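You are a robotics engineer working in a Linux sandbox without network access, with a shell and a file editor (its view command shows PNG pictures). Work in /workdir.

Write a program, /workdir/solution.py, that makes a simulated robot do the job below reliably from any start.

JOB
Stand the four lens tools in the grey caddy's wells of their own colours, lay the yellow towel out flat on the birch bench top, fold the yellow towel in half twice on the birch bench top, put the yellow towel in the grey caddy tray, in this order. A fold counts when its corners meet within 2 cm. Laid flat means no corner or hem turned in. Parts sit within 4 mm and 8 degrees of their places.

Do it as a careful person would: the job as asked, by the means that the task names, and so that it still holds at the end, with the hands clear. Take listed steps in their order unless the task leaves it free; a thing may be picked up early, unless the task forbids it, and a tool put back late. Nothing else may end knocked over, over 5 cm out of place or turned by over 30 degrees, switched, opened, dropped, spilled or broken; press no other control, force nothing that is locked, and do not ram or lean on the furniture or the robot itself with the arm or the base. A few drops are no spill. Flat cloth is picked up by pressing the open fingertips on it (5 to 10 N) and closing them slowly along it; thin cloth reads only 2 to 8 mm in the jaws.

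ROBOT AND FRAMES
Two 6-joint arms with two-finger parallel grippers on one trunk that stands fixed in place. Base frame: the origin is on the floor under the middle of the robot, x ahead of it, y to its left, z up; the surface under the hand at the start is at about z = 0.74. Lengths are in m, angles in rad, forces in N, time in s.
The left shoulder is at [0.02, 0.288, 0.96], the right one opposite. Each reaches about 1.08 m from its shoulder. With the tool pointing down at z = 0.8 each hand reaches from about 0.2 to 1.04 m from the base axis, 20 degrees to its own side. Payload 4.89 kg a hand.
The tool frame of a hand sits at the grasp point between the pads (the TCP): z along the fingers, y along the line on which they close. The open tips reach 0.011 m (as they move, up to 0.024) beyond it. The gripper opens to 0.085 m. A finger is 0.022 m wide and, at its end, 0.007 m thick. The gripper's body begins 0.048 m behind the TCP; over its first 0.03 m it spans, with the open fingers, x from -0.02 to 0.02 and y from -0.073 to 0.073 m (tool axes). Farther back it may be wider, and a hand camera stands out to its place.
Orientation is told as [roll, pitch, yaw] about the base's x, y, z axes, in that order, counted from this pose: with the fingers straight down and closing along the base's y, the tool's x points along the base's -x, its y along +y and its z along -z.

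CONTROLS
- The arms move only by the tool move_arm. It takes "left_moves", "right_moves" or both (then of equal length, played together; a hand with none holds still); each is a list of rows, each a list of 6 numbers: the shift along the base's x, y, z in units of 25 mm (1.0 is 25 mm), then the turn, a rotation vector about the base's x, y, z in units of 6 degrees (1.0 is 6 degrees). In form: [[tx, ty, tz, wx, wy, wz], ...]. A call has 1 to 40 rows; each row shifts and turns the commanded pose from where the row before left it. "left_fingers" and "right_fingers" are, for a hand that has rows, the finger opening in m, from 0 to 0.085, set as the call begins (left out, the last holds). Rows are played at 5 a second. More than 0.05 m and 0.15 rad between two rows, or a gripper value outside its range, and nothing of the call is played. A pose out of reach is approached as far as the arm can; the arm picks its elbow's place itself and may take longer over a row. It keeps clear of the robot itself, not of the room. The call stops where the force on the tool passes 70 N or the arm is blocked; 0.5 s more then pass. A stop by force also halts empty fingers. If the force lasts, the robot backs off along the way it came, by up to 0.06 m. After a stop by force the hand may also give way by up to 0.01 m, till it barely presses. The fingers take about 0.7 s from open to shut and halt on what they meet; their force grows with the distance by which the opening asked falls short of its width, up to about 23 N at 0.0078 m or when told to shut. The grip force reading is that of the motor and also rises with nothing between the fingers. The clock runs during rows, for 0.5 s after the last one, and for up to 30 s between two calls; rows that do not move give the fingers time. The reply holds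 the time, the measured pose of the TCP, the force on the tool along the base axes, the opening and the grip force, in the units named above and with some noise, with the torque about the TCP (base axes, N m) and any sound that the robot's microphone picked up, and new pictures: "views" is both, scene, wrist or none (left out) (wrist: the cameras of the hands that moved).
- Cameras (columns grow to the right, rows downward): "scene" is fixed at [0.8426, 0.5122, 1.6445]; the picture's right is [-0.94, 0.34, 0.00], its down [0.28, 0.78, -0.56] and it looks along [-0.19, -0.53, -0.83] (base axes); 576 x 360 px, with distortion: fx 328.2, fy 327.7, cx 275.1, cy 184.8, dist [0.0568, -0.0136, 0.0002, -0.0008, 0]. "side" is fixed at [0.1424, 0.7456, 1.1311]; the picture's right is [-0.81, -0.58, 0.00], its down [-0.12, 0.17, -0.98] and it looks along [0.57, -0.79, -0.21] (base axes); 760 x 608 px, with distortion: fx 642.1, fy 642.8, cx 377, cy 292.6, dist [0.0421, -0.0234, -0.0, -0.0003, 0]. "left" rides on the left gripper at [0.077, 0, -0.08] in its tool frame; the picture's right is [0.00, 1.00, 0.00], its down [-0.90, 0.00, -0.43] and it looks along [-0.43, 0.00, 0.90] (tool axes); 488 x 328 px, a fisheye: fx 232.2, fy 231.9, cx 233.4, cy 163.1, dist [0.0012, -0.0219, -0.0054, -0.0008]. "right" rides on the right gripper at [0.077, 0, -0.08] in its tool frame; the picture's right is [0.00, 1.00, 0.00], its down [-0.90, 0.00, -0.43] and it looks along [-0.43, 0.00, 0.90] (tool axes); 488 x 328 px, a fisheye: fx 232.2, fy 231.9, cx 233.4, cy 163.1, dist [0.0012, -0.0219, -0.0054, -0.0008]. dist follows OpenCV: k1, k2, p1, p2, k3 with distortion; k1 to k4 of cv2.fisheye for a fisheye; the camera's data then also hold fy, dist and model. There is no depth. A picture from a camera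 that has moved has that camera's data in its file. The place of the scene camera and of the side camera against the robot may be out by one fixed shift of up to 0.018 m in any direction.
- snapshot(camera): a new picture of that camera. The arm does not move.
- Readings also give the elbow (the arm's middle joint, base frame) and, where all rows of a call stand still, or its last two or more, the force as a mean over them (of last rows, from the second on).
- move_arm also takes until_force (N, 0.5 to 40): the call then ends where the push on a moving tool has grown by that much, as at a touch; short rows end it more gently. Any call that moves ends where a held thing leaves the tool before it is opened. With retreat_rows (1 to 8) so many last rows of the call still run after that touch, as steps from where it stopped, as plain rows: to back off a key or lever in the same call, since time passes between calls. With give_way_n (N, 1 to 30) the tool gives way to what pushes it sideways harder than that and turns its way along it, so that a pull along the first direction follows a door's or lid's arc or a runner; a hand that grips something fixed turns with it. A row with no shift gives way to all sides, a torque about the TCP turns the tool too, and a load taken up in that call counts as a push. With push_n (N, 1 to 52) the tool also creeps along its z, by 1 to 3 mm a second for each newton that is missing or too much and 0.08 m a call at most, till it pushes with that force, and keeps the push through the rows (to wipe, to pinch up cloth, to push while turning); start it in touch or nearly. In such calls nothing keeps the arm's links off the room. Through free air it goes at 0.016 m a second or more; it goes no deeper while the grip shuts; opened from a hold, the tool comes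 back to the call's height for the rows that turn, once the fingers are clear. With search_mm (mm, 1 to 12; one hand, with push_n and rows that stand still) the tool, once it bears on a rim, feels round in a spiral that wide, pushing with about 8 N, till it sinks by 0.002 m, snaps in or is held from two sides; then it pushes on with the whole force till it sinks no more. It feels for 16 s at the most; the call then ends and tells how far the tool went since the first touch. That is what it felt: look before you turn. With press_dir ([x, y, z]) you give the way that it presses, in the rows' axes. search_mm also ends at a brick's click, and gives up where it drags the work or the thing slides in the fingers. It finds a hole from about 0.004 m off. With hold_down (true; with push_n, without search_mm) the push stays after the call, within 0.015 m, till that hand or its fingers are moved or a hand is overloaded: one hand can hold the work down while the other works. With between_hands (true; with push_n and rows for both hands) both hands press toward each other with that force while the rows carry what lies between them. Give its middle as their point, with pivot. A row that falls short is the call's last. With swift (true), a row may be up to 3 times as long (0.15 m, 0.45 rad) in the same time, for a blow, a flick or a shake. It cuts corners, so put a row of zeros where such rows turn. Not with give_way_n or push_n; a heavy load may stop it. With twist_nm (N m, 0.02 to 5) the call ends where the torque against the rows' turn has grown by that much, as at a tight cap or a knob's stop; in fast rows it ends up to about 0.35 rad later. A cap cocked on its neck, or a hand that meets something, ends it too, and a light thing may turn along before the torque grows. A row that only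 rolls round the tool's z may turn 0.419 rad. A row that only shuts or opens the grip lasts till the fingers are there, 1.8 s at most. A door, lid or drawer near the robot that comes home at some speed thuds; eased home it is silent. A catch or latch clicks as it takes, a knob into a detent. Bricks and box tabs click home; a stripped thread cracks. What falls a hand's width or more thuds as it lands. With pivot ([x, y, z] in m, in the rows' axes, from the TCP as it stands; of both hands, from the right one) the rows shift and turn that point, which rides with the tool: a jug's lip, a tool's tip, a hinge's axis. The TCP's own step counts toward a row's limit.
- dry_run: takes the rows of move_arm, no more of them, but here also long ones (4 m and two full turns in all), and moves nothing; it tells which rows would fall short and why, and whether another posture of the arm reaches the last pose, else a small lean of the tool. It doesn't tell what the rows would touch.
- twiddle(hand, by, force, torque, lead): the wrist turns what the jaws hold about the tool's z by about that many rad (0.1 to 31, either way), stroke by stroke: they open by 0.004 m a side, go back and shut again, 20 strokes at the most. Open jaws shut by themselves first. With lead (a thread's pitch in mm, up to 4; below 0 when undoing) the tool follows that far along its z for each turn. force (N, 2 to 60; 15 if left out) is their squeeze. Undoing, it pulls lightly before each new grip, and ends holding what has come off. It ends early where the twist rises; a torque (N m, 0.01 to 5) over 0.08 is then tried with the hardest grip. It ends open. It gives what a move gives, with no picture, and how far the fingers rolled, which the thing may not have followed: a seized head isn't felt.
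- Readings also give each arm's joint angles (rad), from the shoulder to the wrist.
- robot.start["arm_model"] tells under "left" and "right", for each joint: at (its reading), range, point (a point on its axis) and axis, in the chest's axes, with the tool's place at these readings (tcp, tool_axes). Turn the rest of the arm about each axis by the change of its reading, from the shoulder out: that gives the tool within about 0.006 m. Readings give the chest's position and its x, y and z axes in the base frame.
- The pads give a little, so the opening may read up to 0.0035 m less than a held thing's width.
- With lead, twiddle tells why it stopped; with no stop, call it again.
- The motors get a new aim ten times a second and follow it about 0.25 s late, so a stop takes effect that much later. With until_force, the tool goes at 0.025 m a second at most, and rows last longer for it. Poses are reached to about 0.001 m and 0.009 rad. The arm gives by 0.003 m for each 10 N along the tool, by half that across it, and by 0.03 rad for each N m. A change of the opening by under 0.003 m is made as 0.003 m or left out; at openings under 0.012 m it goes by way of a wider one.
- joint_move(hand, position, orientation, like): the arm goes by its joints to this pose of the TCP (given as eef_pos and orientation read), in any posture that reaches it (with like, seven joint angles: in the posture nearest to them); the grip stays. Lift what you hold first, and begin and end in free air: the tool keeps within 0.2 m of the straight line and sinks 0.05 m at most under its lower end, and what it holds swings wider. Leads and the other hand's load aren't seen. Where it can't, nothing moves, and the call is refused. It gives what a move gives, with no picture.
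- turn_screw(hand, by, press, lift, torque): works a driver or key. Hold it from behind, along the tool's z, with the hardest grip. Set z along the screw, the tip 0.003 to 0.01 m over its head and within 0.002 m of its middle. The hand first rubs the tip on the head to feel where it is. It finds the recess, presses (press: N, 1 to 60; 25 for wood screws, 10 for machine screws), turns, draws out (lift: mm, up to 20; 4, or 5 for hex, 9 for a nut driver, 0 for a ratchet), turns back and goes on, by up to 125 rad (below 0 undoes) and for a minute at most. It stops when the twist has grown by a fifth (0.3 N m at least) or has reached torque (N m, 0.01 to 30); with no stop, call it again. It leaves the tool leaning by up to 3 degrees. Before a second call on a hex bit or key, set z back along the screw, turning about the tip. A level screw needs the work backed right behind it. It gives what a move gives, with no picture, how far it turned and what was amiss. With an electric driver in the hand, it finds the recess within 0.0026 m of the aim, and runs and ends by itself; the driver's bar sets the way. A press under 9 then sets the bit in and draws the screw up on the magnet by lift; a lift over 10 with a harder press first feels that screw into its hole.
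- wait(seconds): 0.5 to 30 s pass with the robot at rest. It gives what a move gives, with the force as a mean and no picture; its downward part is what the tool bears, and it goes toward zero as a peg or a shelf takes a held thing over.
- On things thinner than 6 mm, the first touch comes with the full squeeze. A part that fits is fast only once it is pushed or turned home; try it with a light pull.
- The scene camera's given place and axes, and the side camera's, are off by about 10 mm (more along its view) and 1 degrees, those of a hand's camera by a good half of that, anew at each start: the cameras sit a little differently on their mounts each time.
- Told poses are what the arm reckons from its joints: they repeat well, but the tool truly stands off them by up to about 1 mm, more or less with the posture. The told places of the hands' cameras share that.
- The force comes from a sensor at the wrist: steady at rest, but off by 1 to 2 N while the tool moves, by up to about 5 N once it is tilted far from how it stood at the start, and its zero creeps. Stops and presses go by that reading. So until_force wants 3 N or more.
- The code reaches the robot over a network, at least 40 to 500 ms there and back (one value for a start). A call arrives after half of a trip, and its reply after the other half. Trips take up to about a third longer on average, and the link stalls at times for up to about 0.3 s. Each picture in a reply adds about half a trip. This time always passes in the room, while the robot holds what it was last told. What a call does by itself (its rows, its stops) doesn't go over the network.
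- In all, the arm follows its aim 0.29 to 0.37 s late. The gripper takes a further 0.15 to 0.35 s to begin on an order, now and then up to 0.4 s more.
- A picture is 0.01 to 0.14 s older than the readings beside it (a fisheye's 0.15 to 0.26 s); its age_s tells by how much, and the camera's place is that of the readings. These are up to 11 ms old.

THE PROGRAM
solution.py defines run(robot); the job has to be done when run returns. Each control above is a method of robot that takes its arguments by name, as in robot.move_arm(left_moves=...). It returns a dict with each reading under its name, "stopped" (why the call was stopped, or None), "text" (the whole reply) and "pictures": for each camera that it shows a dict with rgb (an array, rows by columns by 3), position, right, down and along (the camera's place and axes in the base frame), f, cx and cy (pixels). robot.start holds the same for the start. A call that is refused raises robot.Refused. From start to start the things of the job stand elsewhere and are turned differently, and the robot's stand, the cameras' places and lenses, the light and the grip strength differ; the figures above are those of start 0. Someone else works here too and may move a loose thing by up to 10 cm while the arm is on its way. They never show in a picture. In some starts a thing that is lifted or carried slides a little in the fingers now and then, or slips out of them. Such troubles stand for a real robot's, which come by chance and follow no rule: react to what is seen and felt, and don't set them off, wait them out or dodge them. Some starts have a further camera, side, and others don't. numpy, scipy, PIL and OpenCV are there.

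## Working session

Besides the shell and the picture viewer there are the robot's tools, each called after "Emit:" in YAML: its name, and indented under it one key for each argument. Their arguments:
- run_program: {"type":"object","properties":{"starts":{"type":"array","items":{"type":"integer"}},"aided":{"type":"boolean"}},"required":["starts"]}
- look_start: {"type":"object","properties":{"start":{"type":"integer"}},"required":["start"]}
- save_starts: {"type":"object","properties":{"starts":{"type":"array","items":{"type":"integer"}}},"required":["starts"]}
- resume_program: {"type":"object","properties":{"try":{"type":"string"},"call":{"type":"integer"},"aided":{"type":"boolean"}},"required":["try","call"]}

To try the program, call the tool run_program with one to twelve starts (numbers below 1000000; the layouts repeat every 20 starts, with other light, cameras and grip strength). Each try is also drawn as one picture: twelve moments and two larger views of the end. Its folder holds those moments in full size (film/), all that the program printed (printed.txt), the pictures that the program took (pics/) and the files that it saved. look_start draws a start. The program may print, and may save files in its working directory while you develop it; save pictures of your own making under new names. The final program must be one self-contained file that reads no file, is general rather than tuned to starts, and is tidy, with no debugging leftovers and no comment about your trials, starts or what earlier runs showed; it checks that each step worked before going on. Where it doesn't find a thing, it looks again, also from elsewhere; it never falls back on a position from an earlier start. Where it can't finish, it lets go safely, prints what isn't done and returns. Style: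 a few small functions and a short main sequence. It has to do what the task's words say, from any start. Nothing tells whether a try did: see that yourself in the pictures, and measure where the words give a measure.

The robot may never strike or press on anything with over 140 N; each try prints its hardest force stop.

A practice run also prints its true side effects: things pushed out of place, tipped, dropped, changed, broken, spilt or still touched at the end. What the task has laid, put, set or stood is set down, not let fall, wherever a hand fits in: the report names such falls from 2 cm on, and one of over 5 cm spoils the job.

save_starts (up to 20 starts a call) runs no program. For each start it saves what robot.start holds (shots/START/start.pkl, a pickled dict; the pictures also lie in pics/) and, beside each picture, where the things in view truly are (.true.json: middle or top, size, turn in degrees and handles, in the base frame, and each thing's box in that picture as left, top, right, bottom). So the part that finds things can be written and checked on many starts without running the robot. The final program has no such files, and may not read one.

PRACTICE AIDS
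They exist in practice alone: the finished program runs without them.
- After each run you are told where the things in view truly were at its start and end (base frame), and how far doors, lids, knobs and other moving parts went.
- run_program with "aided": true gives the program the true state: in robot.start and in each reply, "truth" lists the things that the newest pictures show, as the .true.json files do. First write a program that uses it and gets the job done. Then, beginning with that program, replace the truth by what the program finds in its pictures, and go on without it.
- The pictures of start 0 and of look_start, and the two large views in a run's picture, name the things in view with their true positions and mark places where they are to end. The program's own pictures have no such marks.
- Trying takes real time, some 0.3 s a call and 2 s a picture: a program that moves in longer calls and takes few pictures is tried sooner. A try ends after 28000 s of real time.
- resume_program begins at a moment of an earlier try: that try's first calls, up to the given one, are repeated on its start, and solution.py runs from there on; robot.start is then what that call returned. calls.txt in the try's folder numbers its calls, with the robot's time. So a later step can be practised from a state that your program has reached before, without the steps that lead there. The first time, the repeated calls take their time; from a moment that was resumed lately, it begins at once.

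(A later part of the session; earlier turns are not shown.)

Emit:
run_program:
  starts: [111,112,113,114,116,118,122,125,126,127,128,130]
  aided: true

```text
start 111: the program ran to its end; ended at 478 s after 212 calls; force stops 0; side effects: none; picture: runs/049_start111/film.png
truly, at the start (base frame, m): blue spray bottle middle [0.567, -0.275, 0.787], turned -147.0 degrees; red blower middle [0.552, -0.123, 0.796], turned -146.0 degrees; green swab tube middle [0.56, -0.367, 0.78], turned 118.0 degrees; orange brush middle [0.576, -0.215, 0.781], turned -69.0 degrees; yellow towel middle [0.66, 0.115, 0.758], its own corners [[0.68, 0.129, 0.741], [0.761, 0.083, 0.744], [0.555, 0.069, 0.741], [0.585, 0.177, 0.742]], 25% lying open; birch bench top top [0.852, 0.25, 0.74], turned -90.0 degrees; grey caddy tray top [0.795, -0.25, 0.744], turned -90.0 degrees; grey caddy middle [0.767, -0.25, 0.753], turned -90.0 degrees; teal t-shirt middle [0.742, 0.463, 0.784], its own corners (two of the hem, then the upper outer ends) [[0.648, 0.455, 0.743], [0.752, 0.481, 0.742], [0.661, 0.334, 0.752], [0.673, 0.522, 0.741]], the middle of its top edge [0.852, 0.431, 0.745], 12% lying open
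truly, at the end (base frame, m): blue spray bottle middle [0.654, -0.165, 0.791], turned -146.0 degrees; red blower middle [0.654, -0.224, 0.8], turned -101.0 degrees; green swab tube middle [0.653, -0.284, 0.784], turned 166.0 degrees; orange brush middle [0.653, -0.337, 0.785], turned -69.0 degrees; yellow towel middle [0.797, -0.232, 0.748], its own corners [[0.871, -0.154, 0.749], [0.871, -0.155, 0.751], [0.87, -0.16, 0.745], [0.869, -0.155, 0.747]], 27% lying open; birch bench top top [0.852, 0.25, 0.74], turned -90.0 degrees; grey caddy tray top [0.795, -0.25, 0.744], turned -90.0 degrees; grey caddy middle [0.766, -0.25, 0.753], turned -90.0 degrees; teal t-shirt middle [0.742, 0.463, 0.784], its own corners (two of the hem, then the upper outer ends) [[0.648, 0.455, 0.743], [0.752, 0.481, 0.742], [0.664, 0.329, 0.751], [0.673, 0.522, 0.741]], the middle of its top edge [0.852, 0.431, 0.745], 12% lying open; folded teal t-shirt middle [0.733, 0.746, 0.769], turned -89.0 degrees; folded teal t-shirt middle [0.75, 0.751, 0.749], turned -91.0 degrees

start 112: the program ran to its end; ended at 582 s after 242 calls; force stops 0; side effects: none; picture: runs/049_start112/film.png
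truly, at the start (base frame, m): blue spray bottle middle [0.636, -0.338, 0.787], turned -2.0 degrees; red blower middle [0.602, -0.072, 0.796], turned -89.0 degrees; green swab tube middle [0.633, -0.249, 0.78], turned -162.0 degrees; orange brush middle [0.624, -0.15, 0.781], turned -59.0 degrees; yellow towel middle [0.742, 0.198, 0.759], its own corners [[0.767, 0.215, 0.741], [0.849, 0.204, 0.758], [0.697, 0.101, 0.741], [0.665, 0.23, 0.742]], 24% lying open; birch bench top top [0.902, 0.3, 0.74], turned -90.0 degrees; grey caddy tray top [0.845, -0.2, 0.744], turned -90.0 degrees; teal t-shirt middle [0.791, 0.513, 0.784], its own corners (two of the hem, then the upper outer ends) [[0.698, 0.505, 0.743], [0.802, 0.531, 0.742], [0.711, 0.384, 0.752], [0.723, 0.572, 0.741]], the middle of its top edge [0.902, 0.481, 0.745], 12% lying open; grey caddy middle [0.817, -0.2, 0.753], turned -90.0 degrees
truly, at the end (base frame, m): blue spray bottle middle [0.705, -0.116, 0.791], turned -8.0 degrees; red blower middle [0.703, -0.175, 0.8], turned -134.0 degrees; green swab tube middle [0.705, -0.237, 0.784], turned 154.0 degrees; orange brush middle [0.703, -0.288, 0.785], turned -59.0 degrees; yellow towel middle [0.844, -0.193, 0.749], its own corners [[0.916, -0.12, 0.745], [0.916, -0.115, 0.747], [0.919, -0.116, 0.749], [0.915, -0.117, 0.757]], 25% lying open; birch bench top top [0.902, 0.3, 0.74], turned -90.0 degrees; grey caddy tray top [0.845, -0.2, 0.744], turned -90.0 degrees; grey caddy middle [0.816, -0.2, 0.753], turned -90.0 degrees; teal t-shirt middle [0.792, 0.513, 0.784], its own corners (two of the hem, then the upper outer ends) [[0.698, 0.505, 0.743], [0.802, 0.531, 0.742], [0.716, 0.368, 0.746], [0.723, 0.572, 0.741]], the middle of its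 top edge [0.902, 0.481, 0.745], 12% lying open

start 113: the program ran to its end; ended at 522 s after 218 calls; force stops 0; side effects: none; picture: runs/049_start113/film.png
truly, at the start (base frame, m): blue spray bottle middle [0.558, -0.304, 0.787], turned 125.0 degrees; red blower middle [0.545, 0.035, 0.796], turned 28.0 degrees; green swab tube middle [0.626, -0.359, 0.78], turned -171.0 degrees; orange brush middle [0.547, -0.11, 0.781], turned -106.0 degrees; yellow towel middle [0.677, 0.148, 0.76], its own corners [[0.706, 0.153, 0.741], [0.783, 0.115, 0.749], [0.581, 0.117, 0.741], [0.59, 0.189, 0.741]], 27% lying open; birch bench top top [0.853, 0.3, 0.74], turned -90.0 degrees; grey caddy tray top [0.795, -0.2, 0.744], turned -90.0 degrees; grey caddy middle [0.767, -0.2, 0.753], turned -90.0 degrees
truly, at the end (base frame, m): blue spray bottle middle [0.654, -0.115, 0.791], turned 124.0 degrees; red blower middle [0.654, -0.175, 0.8], turned -16.0 degrees; green swab tube middle [0.654, -0.237, 0.784], turned 144.0 degrees; orange brush middle [0.654, -0.287, 0.785], turned -120.0 degrees; yellow towel middle [0.796, -0.18, 0.748], its own corners [[0.87, -0.096, 0.745], [0.867, -0.093, 0.746], [0.868, -0.116, 0.745], [0.864, -0.107, 0.745]], 27% lying open; birch bench top top [0.853, 0.3, 0.74], turned -90.0 degrees; grey caddy tray top [0.795, -0.2, 0.744], turned -90.0 degrees; grey caddy middle [0.767, -0.2, 0.753], turned -90.0 degrees; teal t-shirt middle [0.742, 0.512, 0.784], its own corners (two of the hem, then the upper outer ends) [[0.648, 0.505, 0.743], [0.752, 0.531, 0.742], [0.665, 0.378, 0.752], [0.673, 0.572, 0.741]], the middle of its top edge [0.852, 0.481, 0.745], 12% lying open

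start 114: the program ran to its end; ended at 399 s after 170 calls; force stops 0; side effects: none; picture: runs/049_start114/film.png
truly, at the start (base frame, m): blue spray bottle middle [0.629, -0.335, 0.787], turned 26.0 degrees; red blower middle [0.588, -0.146, 0.796], turned -107.0 degrees; green swab tube middle [0.638, -0.419, 0.78], turned -53.0 degrees; orange brush middle [0.618, -0.242, 0.781], turned -84.0 degrees; yellow towel middle [0.813, -0.008, 0.758], its own corners [[0.84, 0.01, 0.741], [0.925, -0.009, 0.766], [0.756, -0.093, 0.741], [0.688, 0.023, 0.742]], 31% lying open; birch bench top top [0.902, 0.2, 0.74], turned -90.0 degrees; grey caddy tray top [0.845, -0.3, 0.744], turned -90.0 degrees; grey caddy middle [0.817, -0.3, 0.753], turned -90.0 degrees; teal t-shirt middle [0.792, 0.413, 0.784], its own corners (two of the hem, then the upper outer ends) [[0.698, 0.405, 0.743], [0.802, 0.431, 0.742], [0.711, 0.284, 0.752], [0.723, 0.472, 0.741]], the middle of its top edge [0.902, 0.381, 0.745], 12% lying open
truly, at the end (base frame, m): blue spray bottle middle [0.703, -0.215, 0.791], turned 27.0 degrees; red blower middle [0.705, -0.275, 0.8], turned -62.0 degrees; green swab tube middle [0.704, -0.337, 0.784], turned -100.0 degrees; orange brush middle [0.704, -0.387, 0.785], turned -83.0 degrees; yellow towel middle [0.849, -0.292, 0.748], its own corners [[0.922, -0.214, 0.75], [0.923, -0.217, 0.749], [0.924, -0.218, 0.747], [0.924, -0.226, 0.746]], 26% lying open; birch bench top top [0.902, 0.2, 0.74], turned -90.0 degrees; grey caddy tray top [0.845, -0.3, 0.744], turned -90.0 degrees; grey caddy middle [0.817, -0.3, 0.753], turned -90.0 degrees; teal t-shirt middle [0.792, 0.413, 0.784], its own corners (two of the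 hem, then the upper outer ends) [[0.698, 0.405, 0.743], [0.802, 0.431, 0.742], [0.712, 0.282, 0.751], [0.723, 0.472, 0.741]], the middle of its top edge [0.902, 0.381, 0.745], 12% lying open; folded teal t-shirt middle [0.784, 0.696, 0.769], turned -89.0 degrees; folded teal t-shirt middle [0.801, 0.701, 0.749], turned -91.0 degrees

start 116: the program ran to its end; ended at 395 s after 178 calls; force stops 0; side effects: none; picture: runs/049_start116/film.png
truly, at the start (base frame, m): blue spray bottle middle [0.528, -0.285, 0.787], turned 103.0 degrees; red blower middle [0.563, -0.187, 0.796], turned -171.0 degrees; green swab tube middle [0.556, -0.424, 0.78], turned -49.0 degrees; orange brush middle [0.574, -0.279, 0.781], turned -81.0 degrees; yellow towel middle [0.747, 0.037, 0.758], its own corners [[0.779, 0.071, 0.741], [0.858, 0.046, 0.755], [0.679, -0.035, 0.741], [0.65, 0.106, 0.742]], 32% lying open; birch bench top top [0.852, 0.2, 0.74], turned -90.0 degrees; grey caddy tray top [0.795, -0.3, 0.744], turned -90.0 degrees; grey caddy middle [0.767, -0.3, 0.753], turned -90.0 degrees; teal t-shirt middle [0.742, 0.413, 0.784], its own corners (two of the hem, then the upper outer ends) [[0.648, 0.405, 0.743], [0.752, 0.431, 0.742], [0.661, 0.284, 0.752], [0.673, 0.472, 0.741]], the middle of its top edge [0.852, 0.381, 0.745], 12% lying open
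truly, at the end (base frame, m): blue spray bottle middle [0.655, -0.215, 0.791], turned 103.0 degrees; red blower middle [0.653, -0.275, 0.8], turned -126.0 degrees; green swab tube middle [0.655, -0.336, 0.784], turned -94.0 degrees; orange brush middle [0.654, -0.388, 0.785], turned -80.0 degrees; yellow towel middle [0.801, -0.291, 0.748], its own corners [[0.877, -0.226, 0.745], [0.876, -0.22, 0.746], [0.88, -0.219, 0.747], [0.874, -0.212, 0.747]], 25% lying open; birch bench top top [0.852, 0.2, 0.74], turned -90.0 degrees; grey caddy tray top [0.795, -0.3, 0.744], turned -90.0 degrees; grey caddy middle [0.767, -0.3, 0.753], turned -90.0 degrees; teal t-shirt middle [0.742, 0.413, 0.784], its own corners (two of the hem, then the upper outer ends) [[0.648, 0.405, 0.743], [0.752, 0.431, 0.742], [0.661, 0.283, 0.752], [0.673, 0.472, 0.741]], the middle of its top edge [0.852, 0.381, 0.745], 12% lying open; folded teal t-shirt middle [0.734, 0.696, 0.769], turned -89.0 degrees; folded teal t-shirt middle [0.751, 0.701, 0.749], turned -91.0 degrees

start 118: the program ran to its end; ended at 481 s after 185 calls; force stops 0; side effects: lens towel on the floor; picture: runs/049_start118/film.png
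truly, at the start (base frame, m): blue spray bottle middle [0.447, -0.237, 0.787], turned 105.0 degrees; red blower middle [0.459, -0.072, 0.796], turned 54.0 degrees; green swab tube middle [0.541, -0.351, 0.78], turned -100.0 degrees; orange brush middle [0.473, -0.161, 0.781], turned -114.0 degrees; yellow towel middle [0.582, 0.198, 0.756], its own corners [[0.618, 0.196, 0.741], [0.672, 0.136, 0.745], [0.499, 0.2, 0.741], [0.46, 0.273, 0.741]], 32% lying open; birch bench top top [0.752, 0.3, 0.74], turned -90.0 degrees; grey caddy tray top [0.695, -0.2, 0.744], turned -90.0 degrees; grey caddy middle [0.667, -0.2, 0.753], turned -90.0 degrees; teal t-shirt middle [0.641, 0.513, 0.784], its own corners (two of the hem, then the upper outer ends) [[0.548, 0.505, 0.743], [0.652, 0.531, 0.742], [0.561, 0.384, 0.752], [0.573, 0.572, 0.741]], the middle of its top edge [0.752, 0.481, 0.745], 12% lying open
truly, at the end (base frame, m): blue spray bottle middle [0.555, -0.116, 0.791], turned 104.0 degrees; red blower middle [0.554, -0.176, 0.8], turned 10.0 degrees; green swab tube middle [0.553, -0.236, 0.784], turned -84.0 degrees; orange brush middle [0.553, -0.287, 0.785], turned -84.0 degrees; yellow towel middle [0.407, 0.19, 0.009], its own corners [[0.511, 0.26, 0.001], [0.246, 0.231, 0.001], [0.377, -0.016, 0.002], [0.436, 0.2, 0.012]], 49% lying open; birch bench top top [0.752, 0.3, 0.74], turned -90.0 degrees; grey caddy tray top [0.695, -0.2, 0.744], turned -90.0 degrees; grey caddy middle [0.667, -0.2, 0.753], turned -90.0 degrees

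start 122: the program ran to its end; ended at 212 s after 91 calls; force stops 0; side effects: lens towel on the floor; picture: runs/049_start122/film.png
truly, at the start (base frame, m): blue spray bottle middle [0.581, -0.375, 0.787], turned 29.0 degrees; red blower middle [0.516, -0.244, 0.796], turned 41.0 degrees; green swab tube middle [0.515, -0.105, 0.78], turned -79.0 degrees; orange brush middle [0.496, -0.152, 0.781], turned -84.0 degrees; yellow towel middle [0.654, 0.147, 0.758], its own corners [[0.68, 0.182, 0.741], [0.768, 0.156, 0.756], [0.586, 0.022, 0.741], [0.56, 0.18, 0.741]], 28% lying open; birch bench top top [0.802, 0.3, 0.74], turned -90.0 degrees; grey caddy tray top [0.745, -0.2, 0.744], turned -90.0 degrees; grey caddy middle [0.717, -0.2, 0.753], turned -90.0 degrees; teal t-shirt middle [0.692, 0.513, 0.784], its own corners (two of the hem, then the upper outer ends) [[0.598, 0.505, 0.743], [0.702, 0.531, 0.742], [0.611, 0.384, 0.752], [0.623, 0.572, 0.741]], the middle of its top edge [0.802, 0.481, 0.745], 12% lying open
truly, at the end (base frame, m): blue spray bottle middle [0.604, -0.118, 0.791], turned 29.0 degrees; red blower middle [0.604, -0.177, 0.8], turned 81.0 degrees; green swab tube middle [0.604, -0.238, 0.784], turned -124.0 degrees; orange brush middle [0.605, -0.289, 0.785], turned -84.0 degrees; yellow towel middle [0.427, 0.147, 0.016], its own corners [[0.508, 0.103, 0.01], [0.522, 0.077, 0.001], [0.316, 0.219, 0.002], [0.29, 0.095, 0.001]], 35% lying open; birch bench top top [0.802, 0.3, 0.74], turned -90.0 degrees; grey caddy tray top [0.745, -0.2, 0.744], turned -90.0 degrees; grey caddy middle [0.717, -0.2, 0.753], turned -90.0 degrees

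start 125: the program ran to its end; ended at 512 s after 208 calls; force stops 0; side effects: none; picture: runs/049_start125/film.png
truly, at the start (base frame, m): blue spray bottle middle [0.499, -0.359, 0.787], turned -147.0 degrees; red blower middle [0.517, -0.24, 0.796], turned -113.0 degrees; green swab tube middle [0.529, -0.421, 0.78], turned -19.0 degrees; orange brush middle [0.545, -0.307, 0.781], turned -71.0 degrees; yellow towel middle [0.67, 0.032, 0.76], its own corners [[0.704, 0.076, 0.741], [0.78, 0.033, 0.76], [0.614, -0.056, 0.741], [0.579, 0.068, 0.741]], 28% lying open; birch bench top top [0.802, 0.15, 0.74], turned -90.0 degrees; grey caddy tray top [0.745, -0.35, 0.744], turned -90.0 degrees; grey caddy middle [0.717, -0.35, 0.753], turned -90.0 degrees; teal t-shirt middle [0.692, 0.363, 0.784], its own corners (two of the hem, then the upper outer ends) [[0.598, 0.355, 0.743], [0.702, 0.381, 0.742], [0.611, 0.234, 0.752], [0.623, 0.422, 0.741]], the middle of its top edge [0.802, 0.331, 0.745], 12% lying open
truly, at the end (base frame, m): blue spray bottle middle [0.603, -0.266, 0.791], turned -146.0 degrees; red blower middle [0.604, -0.327, 0.8], turned -69.0 degrees; green swab tube middle [0.605, -0.386, 0.784], turned -49.0 degrees; orange brush middle [0.605, -0.437, 0.785], turned -71.0 degrees; yellow towel middle [0.75, -0.342, 0.748], its own corners [[0.83, -0.269, 0.748], [0.826, -0.262, 0.746], [0.822, -0.277, 0.745], [0.822, -0.27, 0.747]], 26% lying open; birch bench top top [0.802, 0.15, 0.74], turned -90.0 degrees; grey caddy tray top [0.745, -0.35, 0.744], turned -90.0 degrees; grey caddy middle [0.717, -0.35, 0.753], turned -90.0 degrees; teal t-shirt middle [0.692, 0.363, 0.784], its own corners (two of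 the hem, then the upper outer ends) [[0.598, 0.355, 0.743], [0.702, 0.381, 0.742], [0.611, 0.234, 0.752], [0.623, 0.422, 0.741]], the middle of its top edge [0.802, 0.331, 0.745], 12% lying open; folded teal t-shirt middle [0.683, 0.646, 0.769], turned -89.0 degrees; folded teal t-shirt middle [0.7, 0.651, 0.749], turned -91.0 degrees

start 126: the program ran to its end; ended at 681 s after 260 calls; force stops 0; side effects: none; picture: runs/049_start126/film.png
truly, at the start (base frame, m): blue spray bottle middle [0.492, -0.368, 0.787], turned 42.0 degrees; red blower middle [0.525, -0.203, 0.796], turned 33.0 degrees; green swab tube middle [0.49, -0.42, 0.78], turned 91.0 degrees; orange brush middle [0.54, -0.318, 0.781], turned -95.0 degrees; yellow towel middle [0.718, 0.05, 0.76], its own corners [[0.724, 0.072, 0.741], [0.812, 0.045, 0.741], [0.651, -0.032, 0.741], [0.612, 0.084, 0.742]], 27% lying open; birch bench top top [0.802, 0.2, 0.74], turned -90.0 degrees; grey caddy tray top [0.745, -0.3, 0.744], turned -90.0 degrees; grey caddy middle [0.717, -0.3, 0.753], turned -90.0 degrees; teal t-shirt middle [0.692, 0.413, 0.784], its own corners (two of the hem, then the upper outer ends) [[0.598, 0.405, 0.743], [0.702, 0.431, 0.742], [0.611, 0.284, 0.752], [0.623, 0.472, 0.741]], the middle of its top edge [0.802, 0.381, 0.745], 12% lying open
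truly, at the end (base frame, m): blue spray bottle middle [0.605, -0.215, 0.791], turned 28.0 degrees; red blower middle [0.605, -0.276, 0.8], turned -12.0 degrees; green swab tube middle [0.605, -0.337, 0.784], turned 31.0 degrees; orange brush middle [0.606, -0.388, 0.785], turned -96.0 degrees; yellow towel middle [0.748, -0.295, 0.749], its own corners [[0.813, -0.224, 0.746], [0.823, -0.211, 0.745], [0.82, -0.209, 0.745], [0.813, -0.231, 0.745]], 27% lying open; birch bench top top [0.802, 0.2, 0.74], turned -90.0 degrees; grey caddy tray top [0.745, -0.3, 0.744], turned -90.0 degrees; grey caddy middle [0.717, -0.3, 0.753], turned -90.0 degrees; teal t-shirt middle [0.692, 0.413, 0.784], its own corners (two of the hem, then the upper outer ends) [[0.598, 0.405, 0.743], [0.702, 0.431, 0.742], [0.618, 0.27, 0.75], [0.623, 0.472, 0.741]], the middle of its top edge [0.802, 0.381, 0.745], 12% lying open; folded teal t-shirt middle [0.683, 0.696, 0.769], turned -89.0 degrees; folded teal t-shirt middle [0.7, 0.701, 0.749], turned -91.0 degrees

start 127: the program ran to its end; ended at 504 s after 174 calls; force stops 0; side effects: none; picture: runs/049_start127/film.png
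truly, at the start (base frame, m): blue spray bottle middle [0.64, -0.453, 0.787], turned -164.0 degrees; red blower middle [0.596, -0.245, 0.796], turned -165.0 degrees; green swab tube middle [0.58, -0.427, 0.78], turned 161.0 degrees; orange brush middle [0.636, -0.331, 0.781], turned -130.0 degrees; yellow towel middle [0.738, 0.058, 0.758], its own corners [[0.756, 0.068, 0.741], [0.841, 0.018, 0.758], [0.65, -0.002, 0.741], [0.621, 0.106, 0.741]], 28% lying open; birch bench top top [0.902, 0.15, 0.74], turned -90.0 degrees; grey caddy tray top [0.845, -0.35, 0.744], turned -90.0 degrees; grey caddy middle [0.817, -0.35, 0.753], turned -90.0 degrees
truly, at the end (base frame, m): blue spray bottle middle [0.703, -0.266, 0.791], turned -164.0 degrees; red blower middle [0.703, -0.325, 0.8], turned -121.0 degrees; green swab tube middle [0.704, -0.386, 0.784], turned -154.0 degrees; orange brush middle [0.705, -0.437, 0.785], turned -130.0 degrees; yellow towel middle [0.85, -0.339, 0.748], its own corners [[0.928, -0.268, 0.749], [0.925, -0.262, 0.751], [0.925, -0.268, 0.745], [0.924, -0.265, 0.746]], 25% lying open; birch bench top top [0.902, 0.15, 0.74], turned -90.0 degrees; grey caddy tray top [0.845, -0.35, 0.744], turned -90.0 degrees; grey caddy middle [0.817, -0.35, 0.753], turned -90.0 degrees; teal t-shirt middle [0.792, 0.362, 0.784], its own corners (two of the hem, then the upper outer ends) [[0.698, 0.355, 0.743], [0.802, 0.381, 0.742], [0.716, 0.223, 0.75], [0.723, 0.422, 0.741]], the middle of its top edge [0.902, 0.331, 0.745], 12% lying open; folded teal t-shirt middle [0.784, 0.646, 0.769], turned -89.0 degrees; folded teal t-shirt middle [0.801, 0.651, 0.749], turned -91.0 degrees

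start 128: the program ran to its end; ended at 445 s after 185 calls; force stops 0; side effects: none; picture: runs/049_start128/film.png
truly, at the start (base frame, m): blue spray bottle middle [0.616, -0.183, 0.787], turned 16.0 degrees; red blower middle [0.58, 0.147, 0.796], turned 15.0 degrees; green swab tube middle [0.636, -0.287, 0.78], turned -158.0 degrees; orange brush middle [0.598, -0.082, 0.781], turned -56.0 degrees; yellow towel middle [0.769, 0.212, 0.759], its own corners [[0.795, 0.225, 0.745], [0.88, 0.221, 0.757], [0.708, 0.121, 0.741], [0.648, 0.191, 0.741]], 26% lying open; birch bench top top [0.902, 0.35, 0.74], turned -90.0 degrees; grey caddy tray top [0.845, -0.15, 0.744], turned -90.0 degrees; grey caddy middle [0.817, -0.15, 0.753], turned -90.0 degrees; teal t-shirt middle [0.792, 0.563, 0.784], its own corners (two of the hem, then the upper outer ends) [[0.698, 0.555, 0.743], [0.802, 0.581, 0.742], [0.711, 0.434, 0.752], [0.723, 0.622, 0.741]], the middle of its top edge [0.902, 0.531, 0.745], 12% lying open
truly, at the end (base frame, m): blue spray bottle middle [0.705, -0.067, 0.791], turned 16.0 degrees; red blower middle [0.704, -0.127, 0.8], turned 59.0 degrees; green swab tube middle [0.705, -0.187, 0.784], turned -113.0 degrees; orange brush middle [0.705, -0.238, 0.785], turned -56.0 degrees; yellow towel middle [0.849, -0.148, 0.749], its own corners [[0.924, -0.07, 0.751], [0.922, -0.08, 0.745], [0.923, -0.072, 0.746], [0.927, -0.073, 0.746]], 25% lying open; birch bench top top [0.902, 0.35, 0.74], turned -90.0 degrees; grey caddy tray top [0.845, -0.15, 0.744], turned -90.0 degrees; grey caddy middle [0.817, -0.15, 0.753], turned -90.0 degrees; teal t-shirt middle [0.792, 0.563, 0.784], its own corners (two of the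 hem, then the upper outer ends) [[0.698, 0.555, 0.743], [0.802, 0.581, 0.742], [0.711, 0.434, 0.752], [0.723, 0.622, 0.741]], the middle of its top edge [0.902, 0.531, 0.745], 12% lying open

start 130: the program ran to its end; ended at 547 s after 202 calls; force stops 0; side effects: none; picture: runs/049_start130/film.png
truly, at the start (base frame, m): blue spray bottle middle [0.482, -0.062, 0.787], turned -42.0 degrees; red blower middle [0.511, -0.243, 0.796], turned -138.0 degrees; green swab tube middle [0.58, -0.303, 0.78], turned 119.0 degrees; orange brush middle [0.521, -0.114, 0.781], turned -93.0 degrees; yellow towel middle [0.641, 0.177, 0.757], its own corners [[0.675, 0.184, 0.741], [0.739, 0.126, 0.746], [0.539, 0.121, 0.741], [0.573, 0.253, 0.741]], 29% lying open; birch bench top top [0.803, 0.35, 0.74], turned -90.0 degrees; grey caddy tray top [0.745, -0.15, 0.744], turned -90.0 degrees; teal t-shirt middle [0.692, 0.563, 0.784], its own corners (two of the hem, then the upper outer ends) [[0.598, 0.555, 0.743], [0.702, 0.581, 0.742], [0.611, 0.434, 0.752], [0.623, 0.622, 0.741]], the middle of its top edge [0.802, 0.531, 0.745], 12% lying open; grey caddy middle [0.717, -0.15, 0.753], turned -90.0 degrees
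truly, at the end (base frame, m): blue spray bottle middle [0.604, -0.065, 0.791], turned -42.0 degrees; red blower middle [0.605, -0.125, 0.8], turned 171.0 degrees; green swab tube middle [0.604, -0.185, 0.784], turned 147.0 degrees; orange brush middle [0.604, -0.237, 0.785], turned -64.0 degrees; yellow towel middle [0.561, 0.249, 0.736], its own corners [[0.444, 0.411, 0.698], [0.437, 0.136, 0.671], [0.694, 0.074, 0.741], [0.72, 0.382, 0.748]], 82% lying open; birch bench top top [0.803, 0.35, 0.74], turned -90.0 degrees; grey caddy tray top [0.745, -0.15, 0.744], turned -90.0 degrees; grey caddy middle [0.717, -0.15, 0.753], turned -90.0 degrees
```

```bash
cd /workdir/dev; python3 f2.py 049 ahead; python3 f1.py 049 | cut -c1-200; python3 st.py 049 | cut -c1-260
```

```text
111 oh1=0.021 true oh 15,11 seen 16 droop -2,2 slid [-125   -2] free 138 w 23/23 10,-4,3 7,-1,3 -2,-1,1 2,1,2 | gap 13 {'ahead': 1.03}
                                                        tray -6,-1 -1,-2 -1,0 1,0 | gap 8
112 oh1=0.017 true oh 19,18 seen 16 droop -11,8 slid [-118    1] free 138 w 26/26 14,-7,11 14,-6,1 0,-2,1 0,2,3 | gap 18 {'ahead': 1.03}
                                                        tray -3,-1 2,-1 -1,-2 1,2 | gap 12
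113 oh1=0.017 true oh 16,13 seen 13 droop -6,16 slid [-124    2] free 141 w 25/27 5,-9,10 4,-8,2 0,-2,1 1,2,2 | gap 13 {'ahead': 0.97}
                                                        tray -22,-1 -12,-5 2,-2 -2,1 | gap 23
114 oh1=0.017 true oh 12,15 seen 12 droop -5,-2 slid [-114   -5] free 142 w 23/23 -2,-3,7 3,1,6 0,0,1 -1,0,3 | gap 7 {'ahead': 0.97}
                                                        tray -11,1 -3,1 2,-1 -2,0 | gap 13
116 oh1=0.021 true oh 22,19 seen 18 droop -12,-4 slid [-118    2] free 136 w 27/27 1,-4,10 1,-1,6 -1,-1,3 1,1,4 | gap 8 {'ahead': 0.97}
                                                        tray -11,0 -5,-1 4,-3 -4,3 | gap 14
125 oh1=0.021 true oh 24,23 seen 20 droop -11,7 slid [-120    3] free 134 w 26/26 -3,-6,12 -4,-2,5 0,-1,1 0,1,3 | gap 13 {'ahead': 0.97}
                                                        tray -12,-6 -5,-6 4,-2 -4,2 | gap 16
126 oh1=0.017 true oh 18,24 seen 18 droop 3,4 slid [-120    6] free 137 w 23/23 -6,2,13 -5,3,10 2,-2,7 -2,2,8 | gap 11 {'ahead': 0.97}
                                                        tray -21,-8 -14,-8 1,-1 -1,2 | gap 23
127 oh1=0.017 true oh 14,14 seen 12 droop -11,-1 slid [-121   -4] free 142 w 23/28 3,-6,9 3,-3,8 0,-1,1 0,1,2 | gap 10 {'ahead': 0.97}
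                                                        tray -3,-2 0,-3 3,-2 -3,1 | gap 8
128 oh1=0.021 true oh 18,30 seen 18 droop -4,-2 slid [-124    7] free 136 w 23/23 2,-2,8 9,-3,5 3,-2,1 -4,2,10 | gap 15 {'ahead': 1.03}
                                                        tray -8,-3 0,-2 2,-1 -1,2 | gap 12
049 111 oh1 0.021 pinch dx 1,1 in 17,21 | L-front 275 crease oh 16 seen hem oh 10 true oh 15,11 held 15,11 | y far 153,156 y near 152,154 z -2,2 zf 1,2 w 24,24
049 112 oh1 0.017 pinch dx 0,-2 in 12,19 | L-front 277 crease oh 19 seen hem oh 15 true oh 19,17 held 19,17 | y far 152,155 y near 148,150 z -11,8 zf 1,6 w 26,26
049 113 oh1 0.017 pinch dx -1,-4 in 17,17 | L-front 277 crease oh 14 seen hem oh 11 true oh 16,13 held 16,13 | y far 154,158 y near 147,142 z -6,16 zf 1,6 w 25,25
049 114 oh1 0.017 pinch dx 2,1 in 18,15 | L-front 279 crease oh 11 seen hem oh 12 true oh 11,15 held 11,15 | y far 156,156 y near 153,157 z -5,-2 zf 1,3 w 23,27
049 116 oh1 0.021 pinch dx 0,-2 in 15,20 | L-front 275 crease oh 18 seen hem oh 19 true oh 22,19 held 22,19 | y far 154,156 y near 152,157 z -12,-4 zf 6,8 w 27,27
049 125 oh1 0.021 pinch dx -2,-2 in 16,17 | L-front 274 crease oh 21 seen hem oh 22 true oh 24,23 held 24,23 | y far 152,155 y near 150,151 z -11,7 zf 7,10 w 26,26
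049 126 oh1 0.017 pinch dx -2,-2 in 14,17 | L-front 275 crease oh 21 seen hem oh 18 true oh 18,24 held 18,24 | y far 150,155 y near 153,155 z 3,4 zf 9,12 w 27,27
049 127 oh1 0.017 pinch dx -2,-4 in 17,18 | L-front 274 crease oh 12 seen hem oh 12 true oh 13,13 held 13,13 | y far 155,158 y near 153,156 z -11,-1 zf 1,2 w 28,28
049 128 oh1 0.021 pinch dx -5,-4 in 15,18 | L-front 271 crease oh 21 seen hem oh 19 true oh 17,29 held 17,29 | y far 152,153 y near 154,155 z -4,-2 zf 1,18 w 24,24
111:  o... g... b. r. feet(0 2 2 1) 0.24 D 0.37 D 0.65 0.69 0.70 miss D 0.85 1.01*
     FOLD1 t=388 sides 160 312 157 318 gaps 5 1 1 6 [5, 8], 0.753 0 {}
     FOLD2 t=422 sides 161 162 161 160 gaps 5 4 3 2 [4, 5, 5, 9, 9, 13], 0.758 0 {}
     feet(0 2 2 1) tray True [-0.0039, 0.0147] 0.004
     FOLD2 t=473 sides 161 157 160 159 gaps 3 3 2 4 [2, 3, 4, 5, 7, 8], 0.76 0 {}
     feet(1 2 2 1)
112:  o. g. b. r. feet(1 3 3 1) 0.24 D 0.58 D 0.75 0.89 0.89 miss D 0.92 0.99 0.99 D 0.84 1.02 1.02*
     FOLD1 t=491 sides 161 319 160 311 gaps 5 0 4 6 [6, 19], 0.752 0 {}
     FOLD2 t=525 sides 164 161 161 163 gaps 6 3 0 3 [4, 10, 15, 16, 18, 18], 0.759 0 {}
     feet(1 3 3 1) tray True [-0.0041, 0.0038] 0.0048
     FOLD2 t=577 sides 153 162 152 160 gaps 3 2 0 5 [4, 5, 6, 9, 10, 12], 0.767 0 {}
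     feet(1 4 2 0)
113:  o... g. b. r. feet(0 3 2 0) 0.26 D 0.68 0.79 0.85 miss D 0.85 miss D 0.81 1.00 1.00*
     FOLD1 t=429 sides 161 315 156 313 gaps 4 2 7 11 [7, 24], 0.757 0 {}
     FOLD2 t=465 sides 164 159 160 161 gaps 6 5 3 5 [3, 7, 8, 9, 12, 13], 0.756 0 {}
     feet(0 3 2 1) tray True [-0.0048, 0.0229] 0.0135
     FOLD2 t=517 sides 162 152 161 160 gaps 6 2 1 6 [4, 10, 13, 14, 20, 23], 0.766 0 {}
     feet(1 3 2 1)
114:  o. g. b. r. feet(1 4 2 1) 0.31 D 0.55 D 0.76 0.97 1.01*
     FOLD1 t=310 sides 158 315 159 307 gaps 4 0 7 4 [4, 5], 0.751 0 {}
     FOLD2 t=344 sides 161 159 158 162 gaps 5 3 2 2 [2, 5, 5, 6, 6, 7], 0.755 0 {}
     feet(1 4 2 2) tray True [-0.0018, 0.0068] 0.0065
     FOLD2 t=394 sides 157 158 147 160 gaps 5 1 2 5 [2, 3, 5, 8, 10, 13], 0.767 0 {}
     feet(1 3 2 1)
116:  o... g. b. r. feet(1 3 3 0) 0.31 D 0.52 D 0.73 D 0.88 1.01*
     FOLD1 t=309 sides 156 314 159 315 gaps 3 1 3 9 [4, 10], 0.754 0 {}
     FOLD2 t=341 sides 159 159 161 159 gaps 2 5 3 4 [3, 3, 4, 5, 8, 8], 0.758 0 {}
     feet(1 3 3 1) tray True [-0.0003, 0.011] 0.0062
     FOLD2 t=390 sides 158 156 157 158 gaps 8 1 2 7 [4, 6, 8, 8, 9, 14], 0.764 0 {}
     feet(1 3 3 0)
118:  o... g... b. r. feet(0 2 2 0) 0.31 miss D 0.41 D 0.65 D 0.64 D 0.28 D 0.41 D 0.28 miss D GIVEUP the towel was not found
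122:  o. g. b. r. feet(2 3 2 1) 0.26 D 0.41 D GIVEUP the towel was not found
125:  o. g... b. r. feet(2 4 2 0) 0.27 D 0.62 D 0.72 0.75 miss D 0.81 1.02* 1.02*
     FOLD1 t=411 sides 160 312 159 310 gaps 2 1 1 5 [4, 18], 0.754 0 {}
     FOLD2 t=450 sides 161 159 160 158 gaps 2 5 3 2 [2, 5, 6, 8, 12, 13], 0.756 0 {}
     feet(2 4 2 1) tray True [-0.0011, 0.0113] 0.0079
     FOLD2 t=507 sides 158 157 160 159 gaps 5 1 1 7 [7, 8, 8, 9, 12, 16], 0.765 0 {}
     feet(2 3 2 1)
126:  o. b.... r. g... feet(3 4 3 1) 0.27 D 0.29 D 0.42 D 0.60 D 0.71 D 0.78 0.91 D 0.82 1.01* 1.01*
     FOLD1 t=568 sides 157 309 160 316 gaps 3 0 3 7 [5, 8], 0.754 0 {}
     FOLD2 t=612 sides 161 158 161 155 gaps 5 4 3 2 [3, 4, 6, 6, 9, 11], 0.758 0 {}
     feet(2 3 3 2) tray True [-0.0043, 0.0079] 0.008
     FOLD2 t=676 sides 160 155 168 163 gaps 6 1 1 10 [4, 7, 16, 17, 22, 23], 0.767 0 {}
     feet(3 4 3 1)
127:  o. g. b. r. feet(1 3 2 0) 0.28 D 0.52 D 0.66 D 0.86 1.02*
     FOLD1 t=386 sides 160 317 160 314 gaps 4 1 2 6 [3, 10], 0.754 0 {}
     FOLD2 t=432 sides 162 162 161 162 gaps 4 3 3 4 [1, 2, 8, 8, 10, 10], 0.756 0 {}
     feet(1 3 2 0) tray True [-0.0002, 0.0102] 0.0077
     FOLD2 t=498 sides 156 156 155 161 gaps 4 2 0 7 [3, 5, 6, 6, 7, 8], 0.764 0 {}
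     feet(1 2 2 0)
128:  o. g. b. r. feet(2 4 3 1) 0.24 D 0.58 D 0.73 miss D 0.80 1.01* 1.01*
     FOLD1 t=352 sides 159 309 160 313 gaps 5 2 7 7 [4, 21], 0.758 0 {}
     FOLD2 t=387 sides 163 162 160 162 gaps 6 2 3 2 [7, 7, 7, 8, 12, 15], 0.761 0 {}
     feet(2 4 3 1) tray True [0.0001, 0.0002] 0.0045
     FOLD2 t=440 sides 155 157 150 159 gaps 4 0 1 6 [4, 5, 7, 8, 9, 12], 0.766 0 {}
     feet(2 4 2 2)
130:  o... g. b. r. feet(0 3 3 2) 0.28 D 0.44 D 0.45 D 0.63 D 0.56 D 0.81 0.92 0.92 miss D 0.77 miss D 0.79 GIVEUP time
```

```bash
cd /workdir/dev; python3 rounds.py 049 118,122,130 0.8 8
```

```text
(no output)
```

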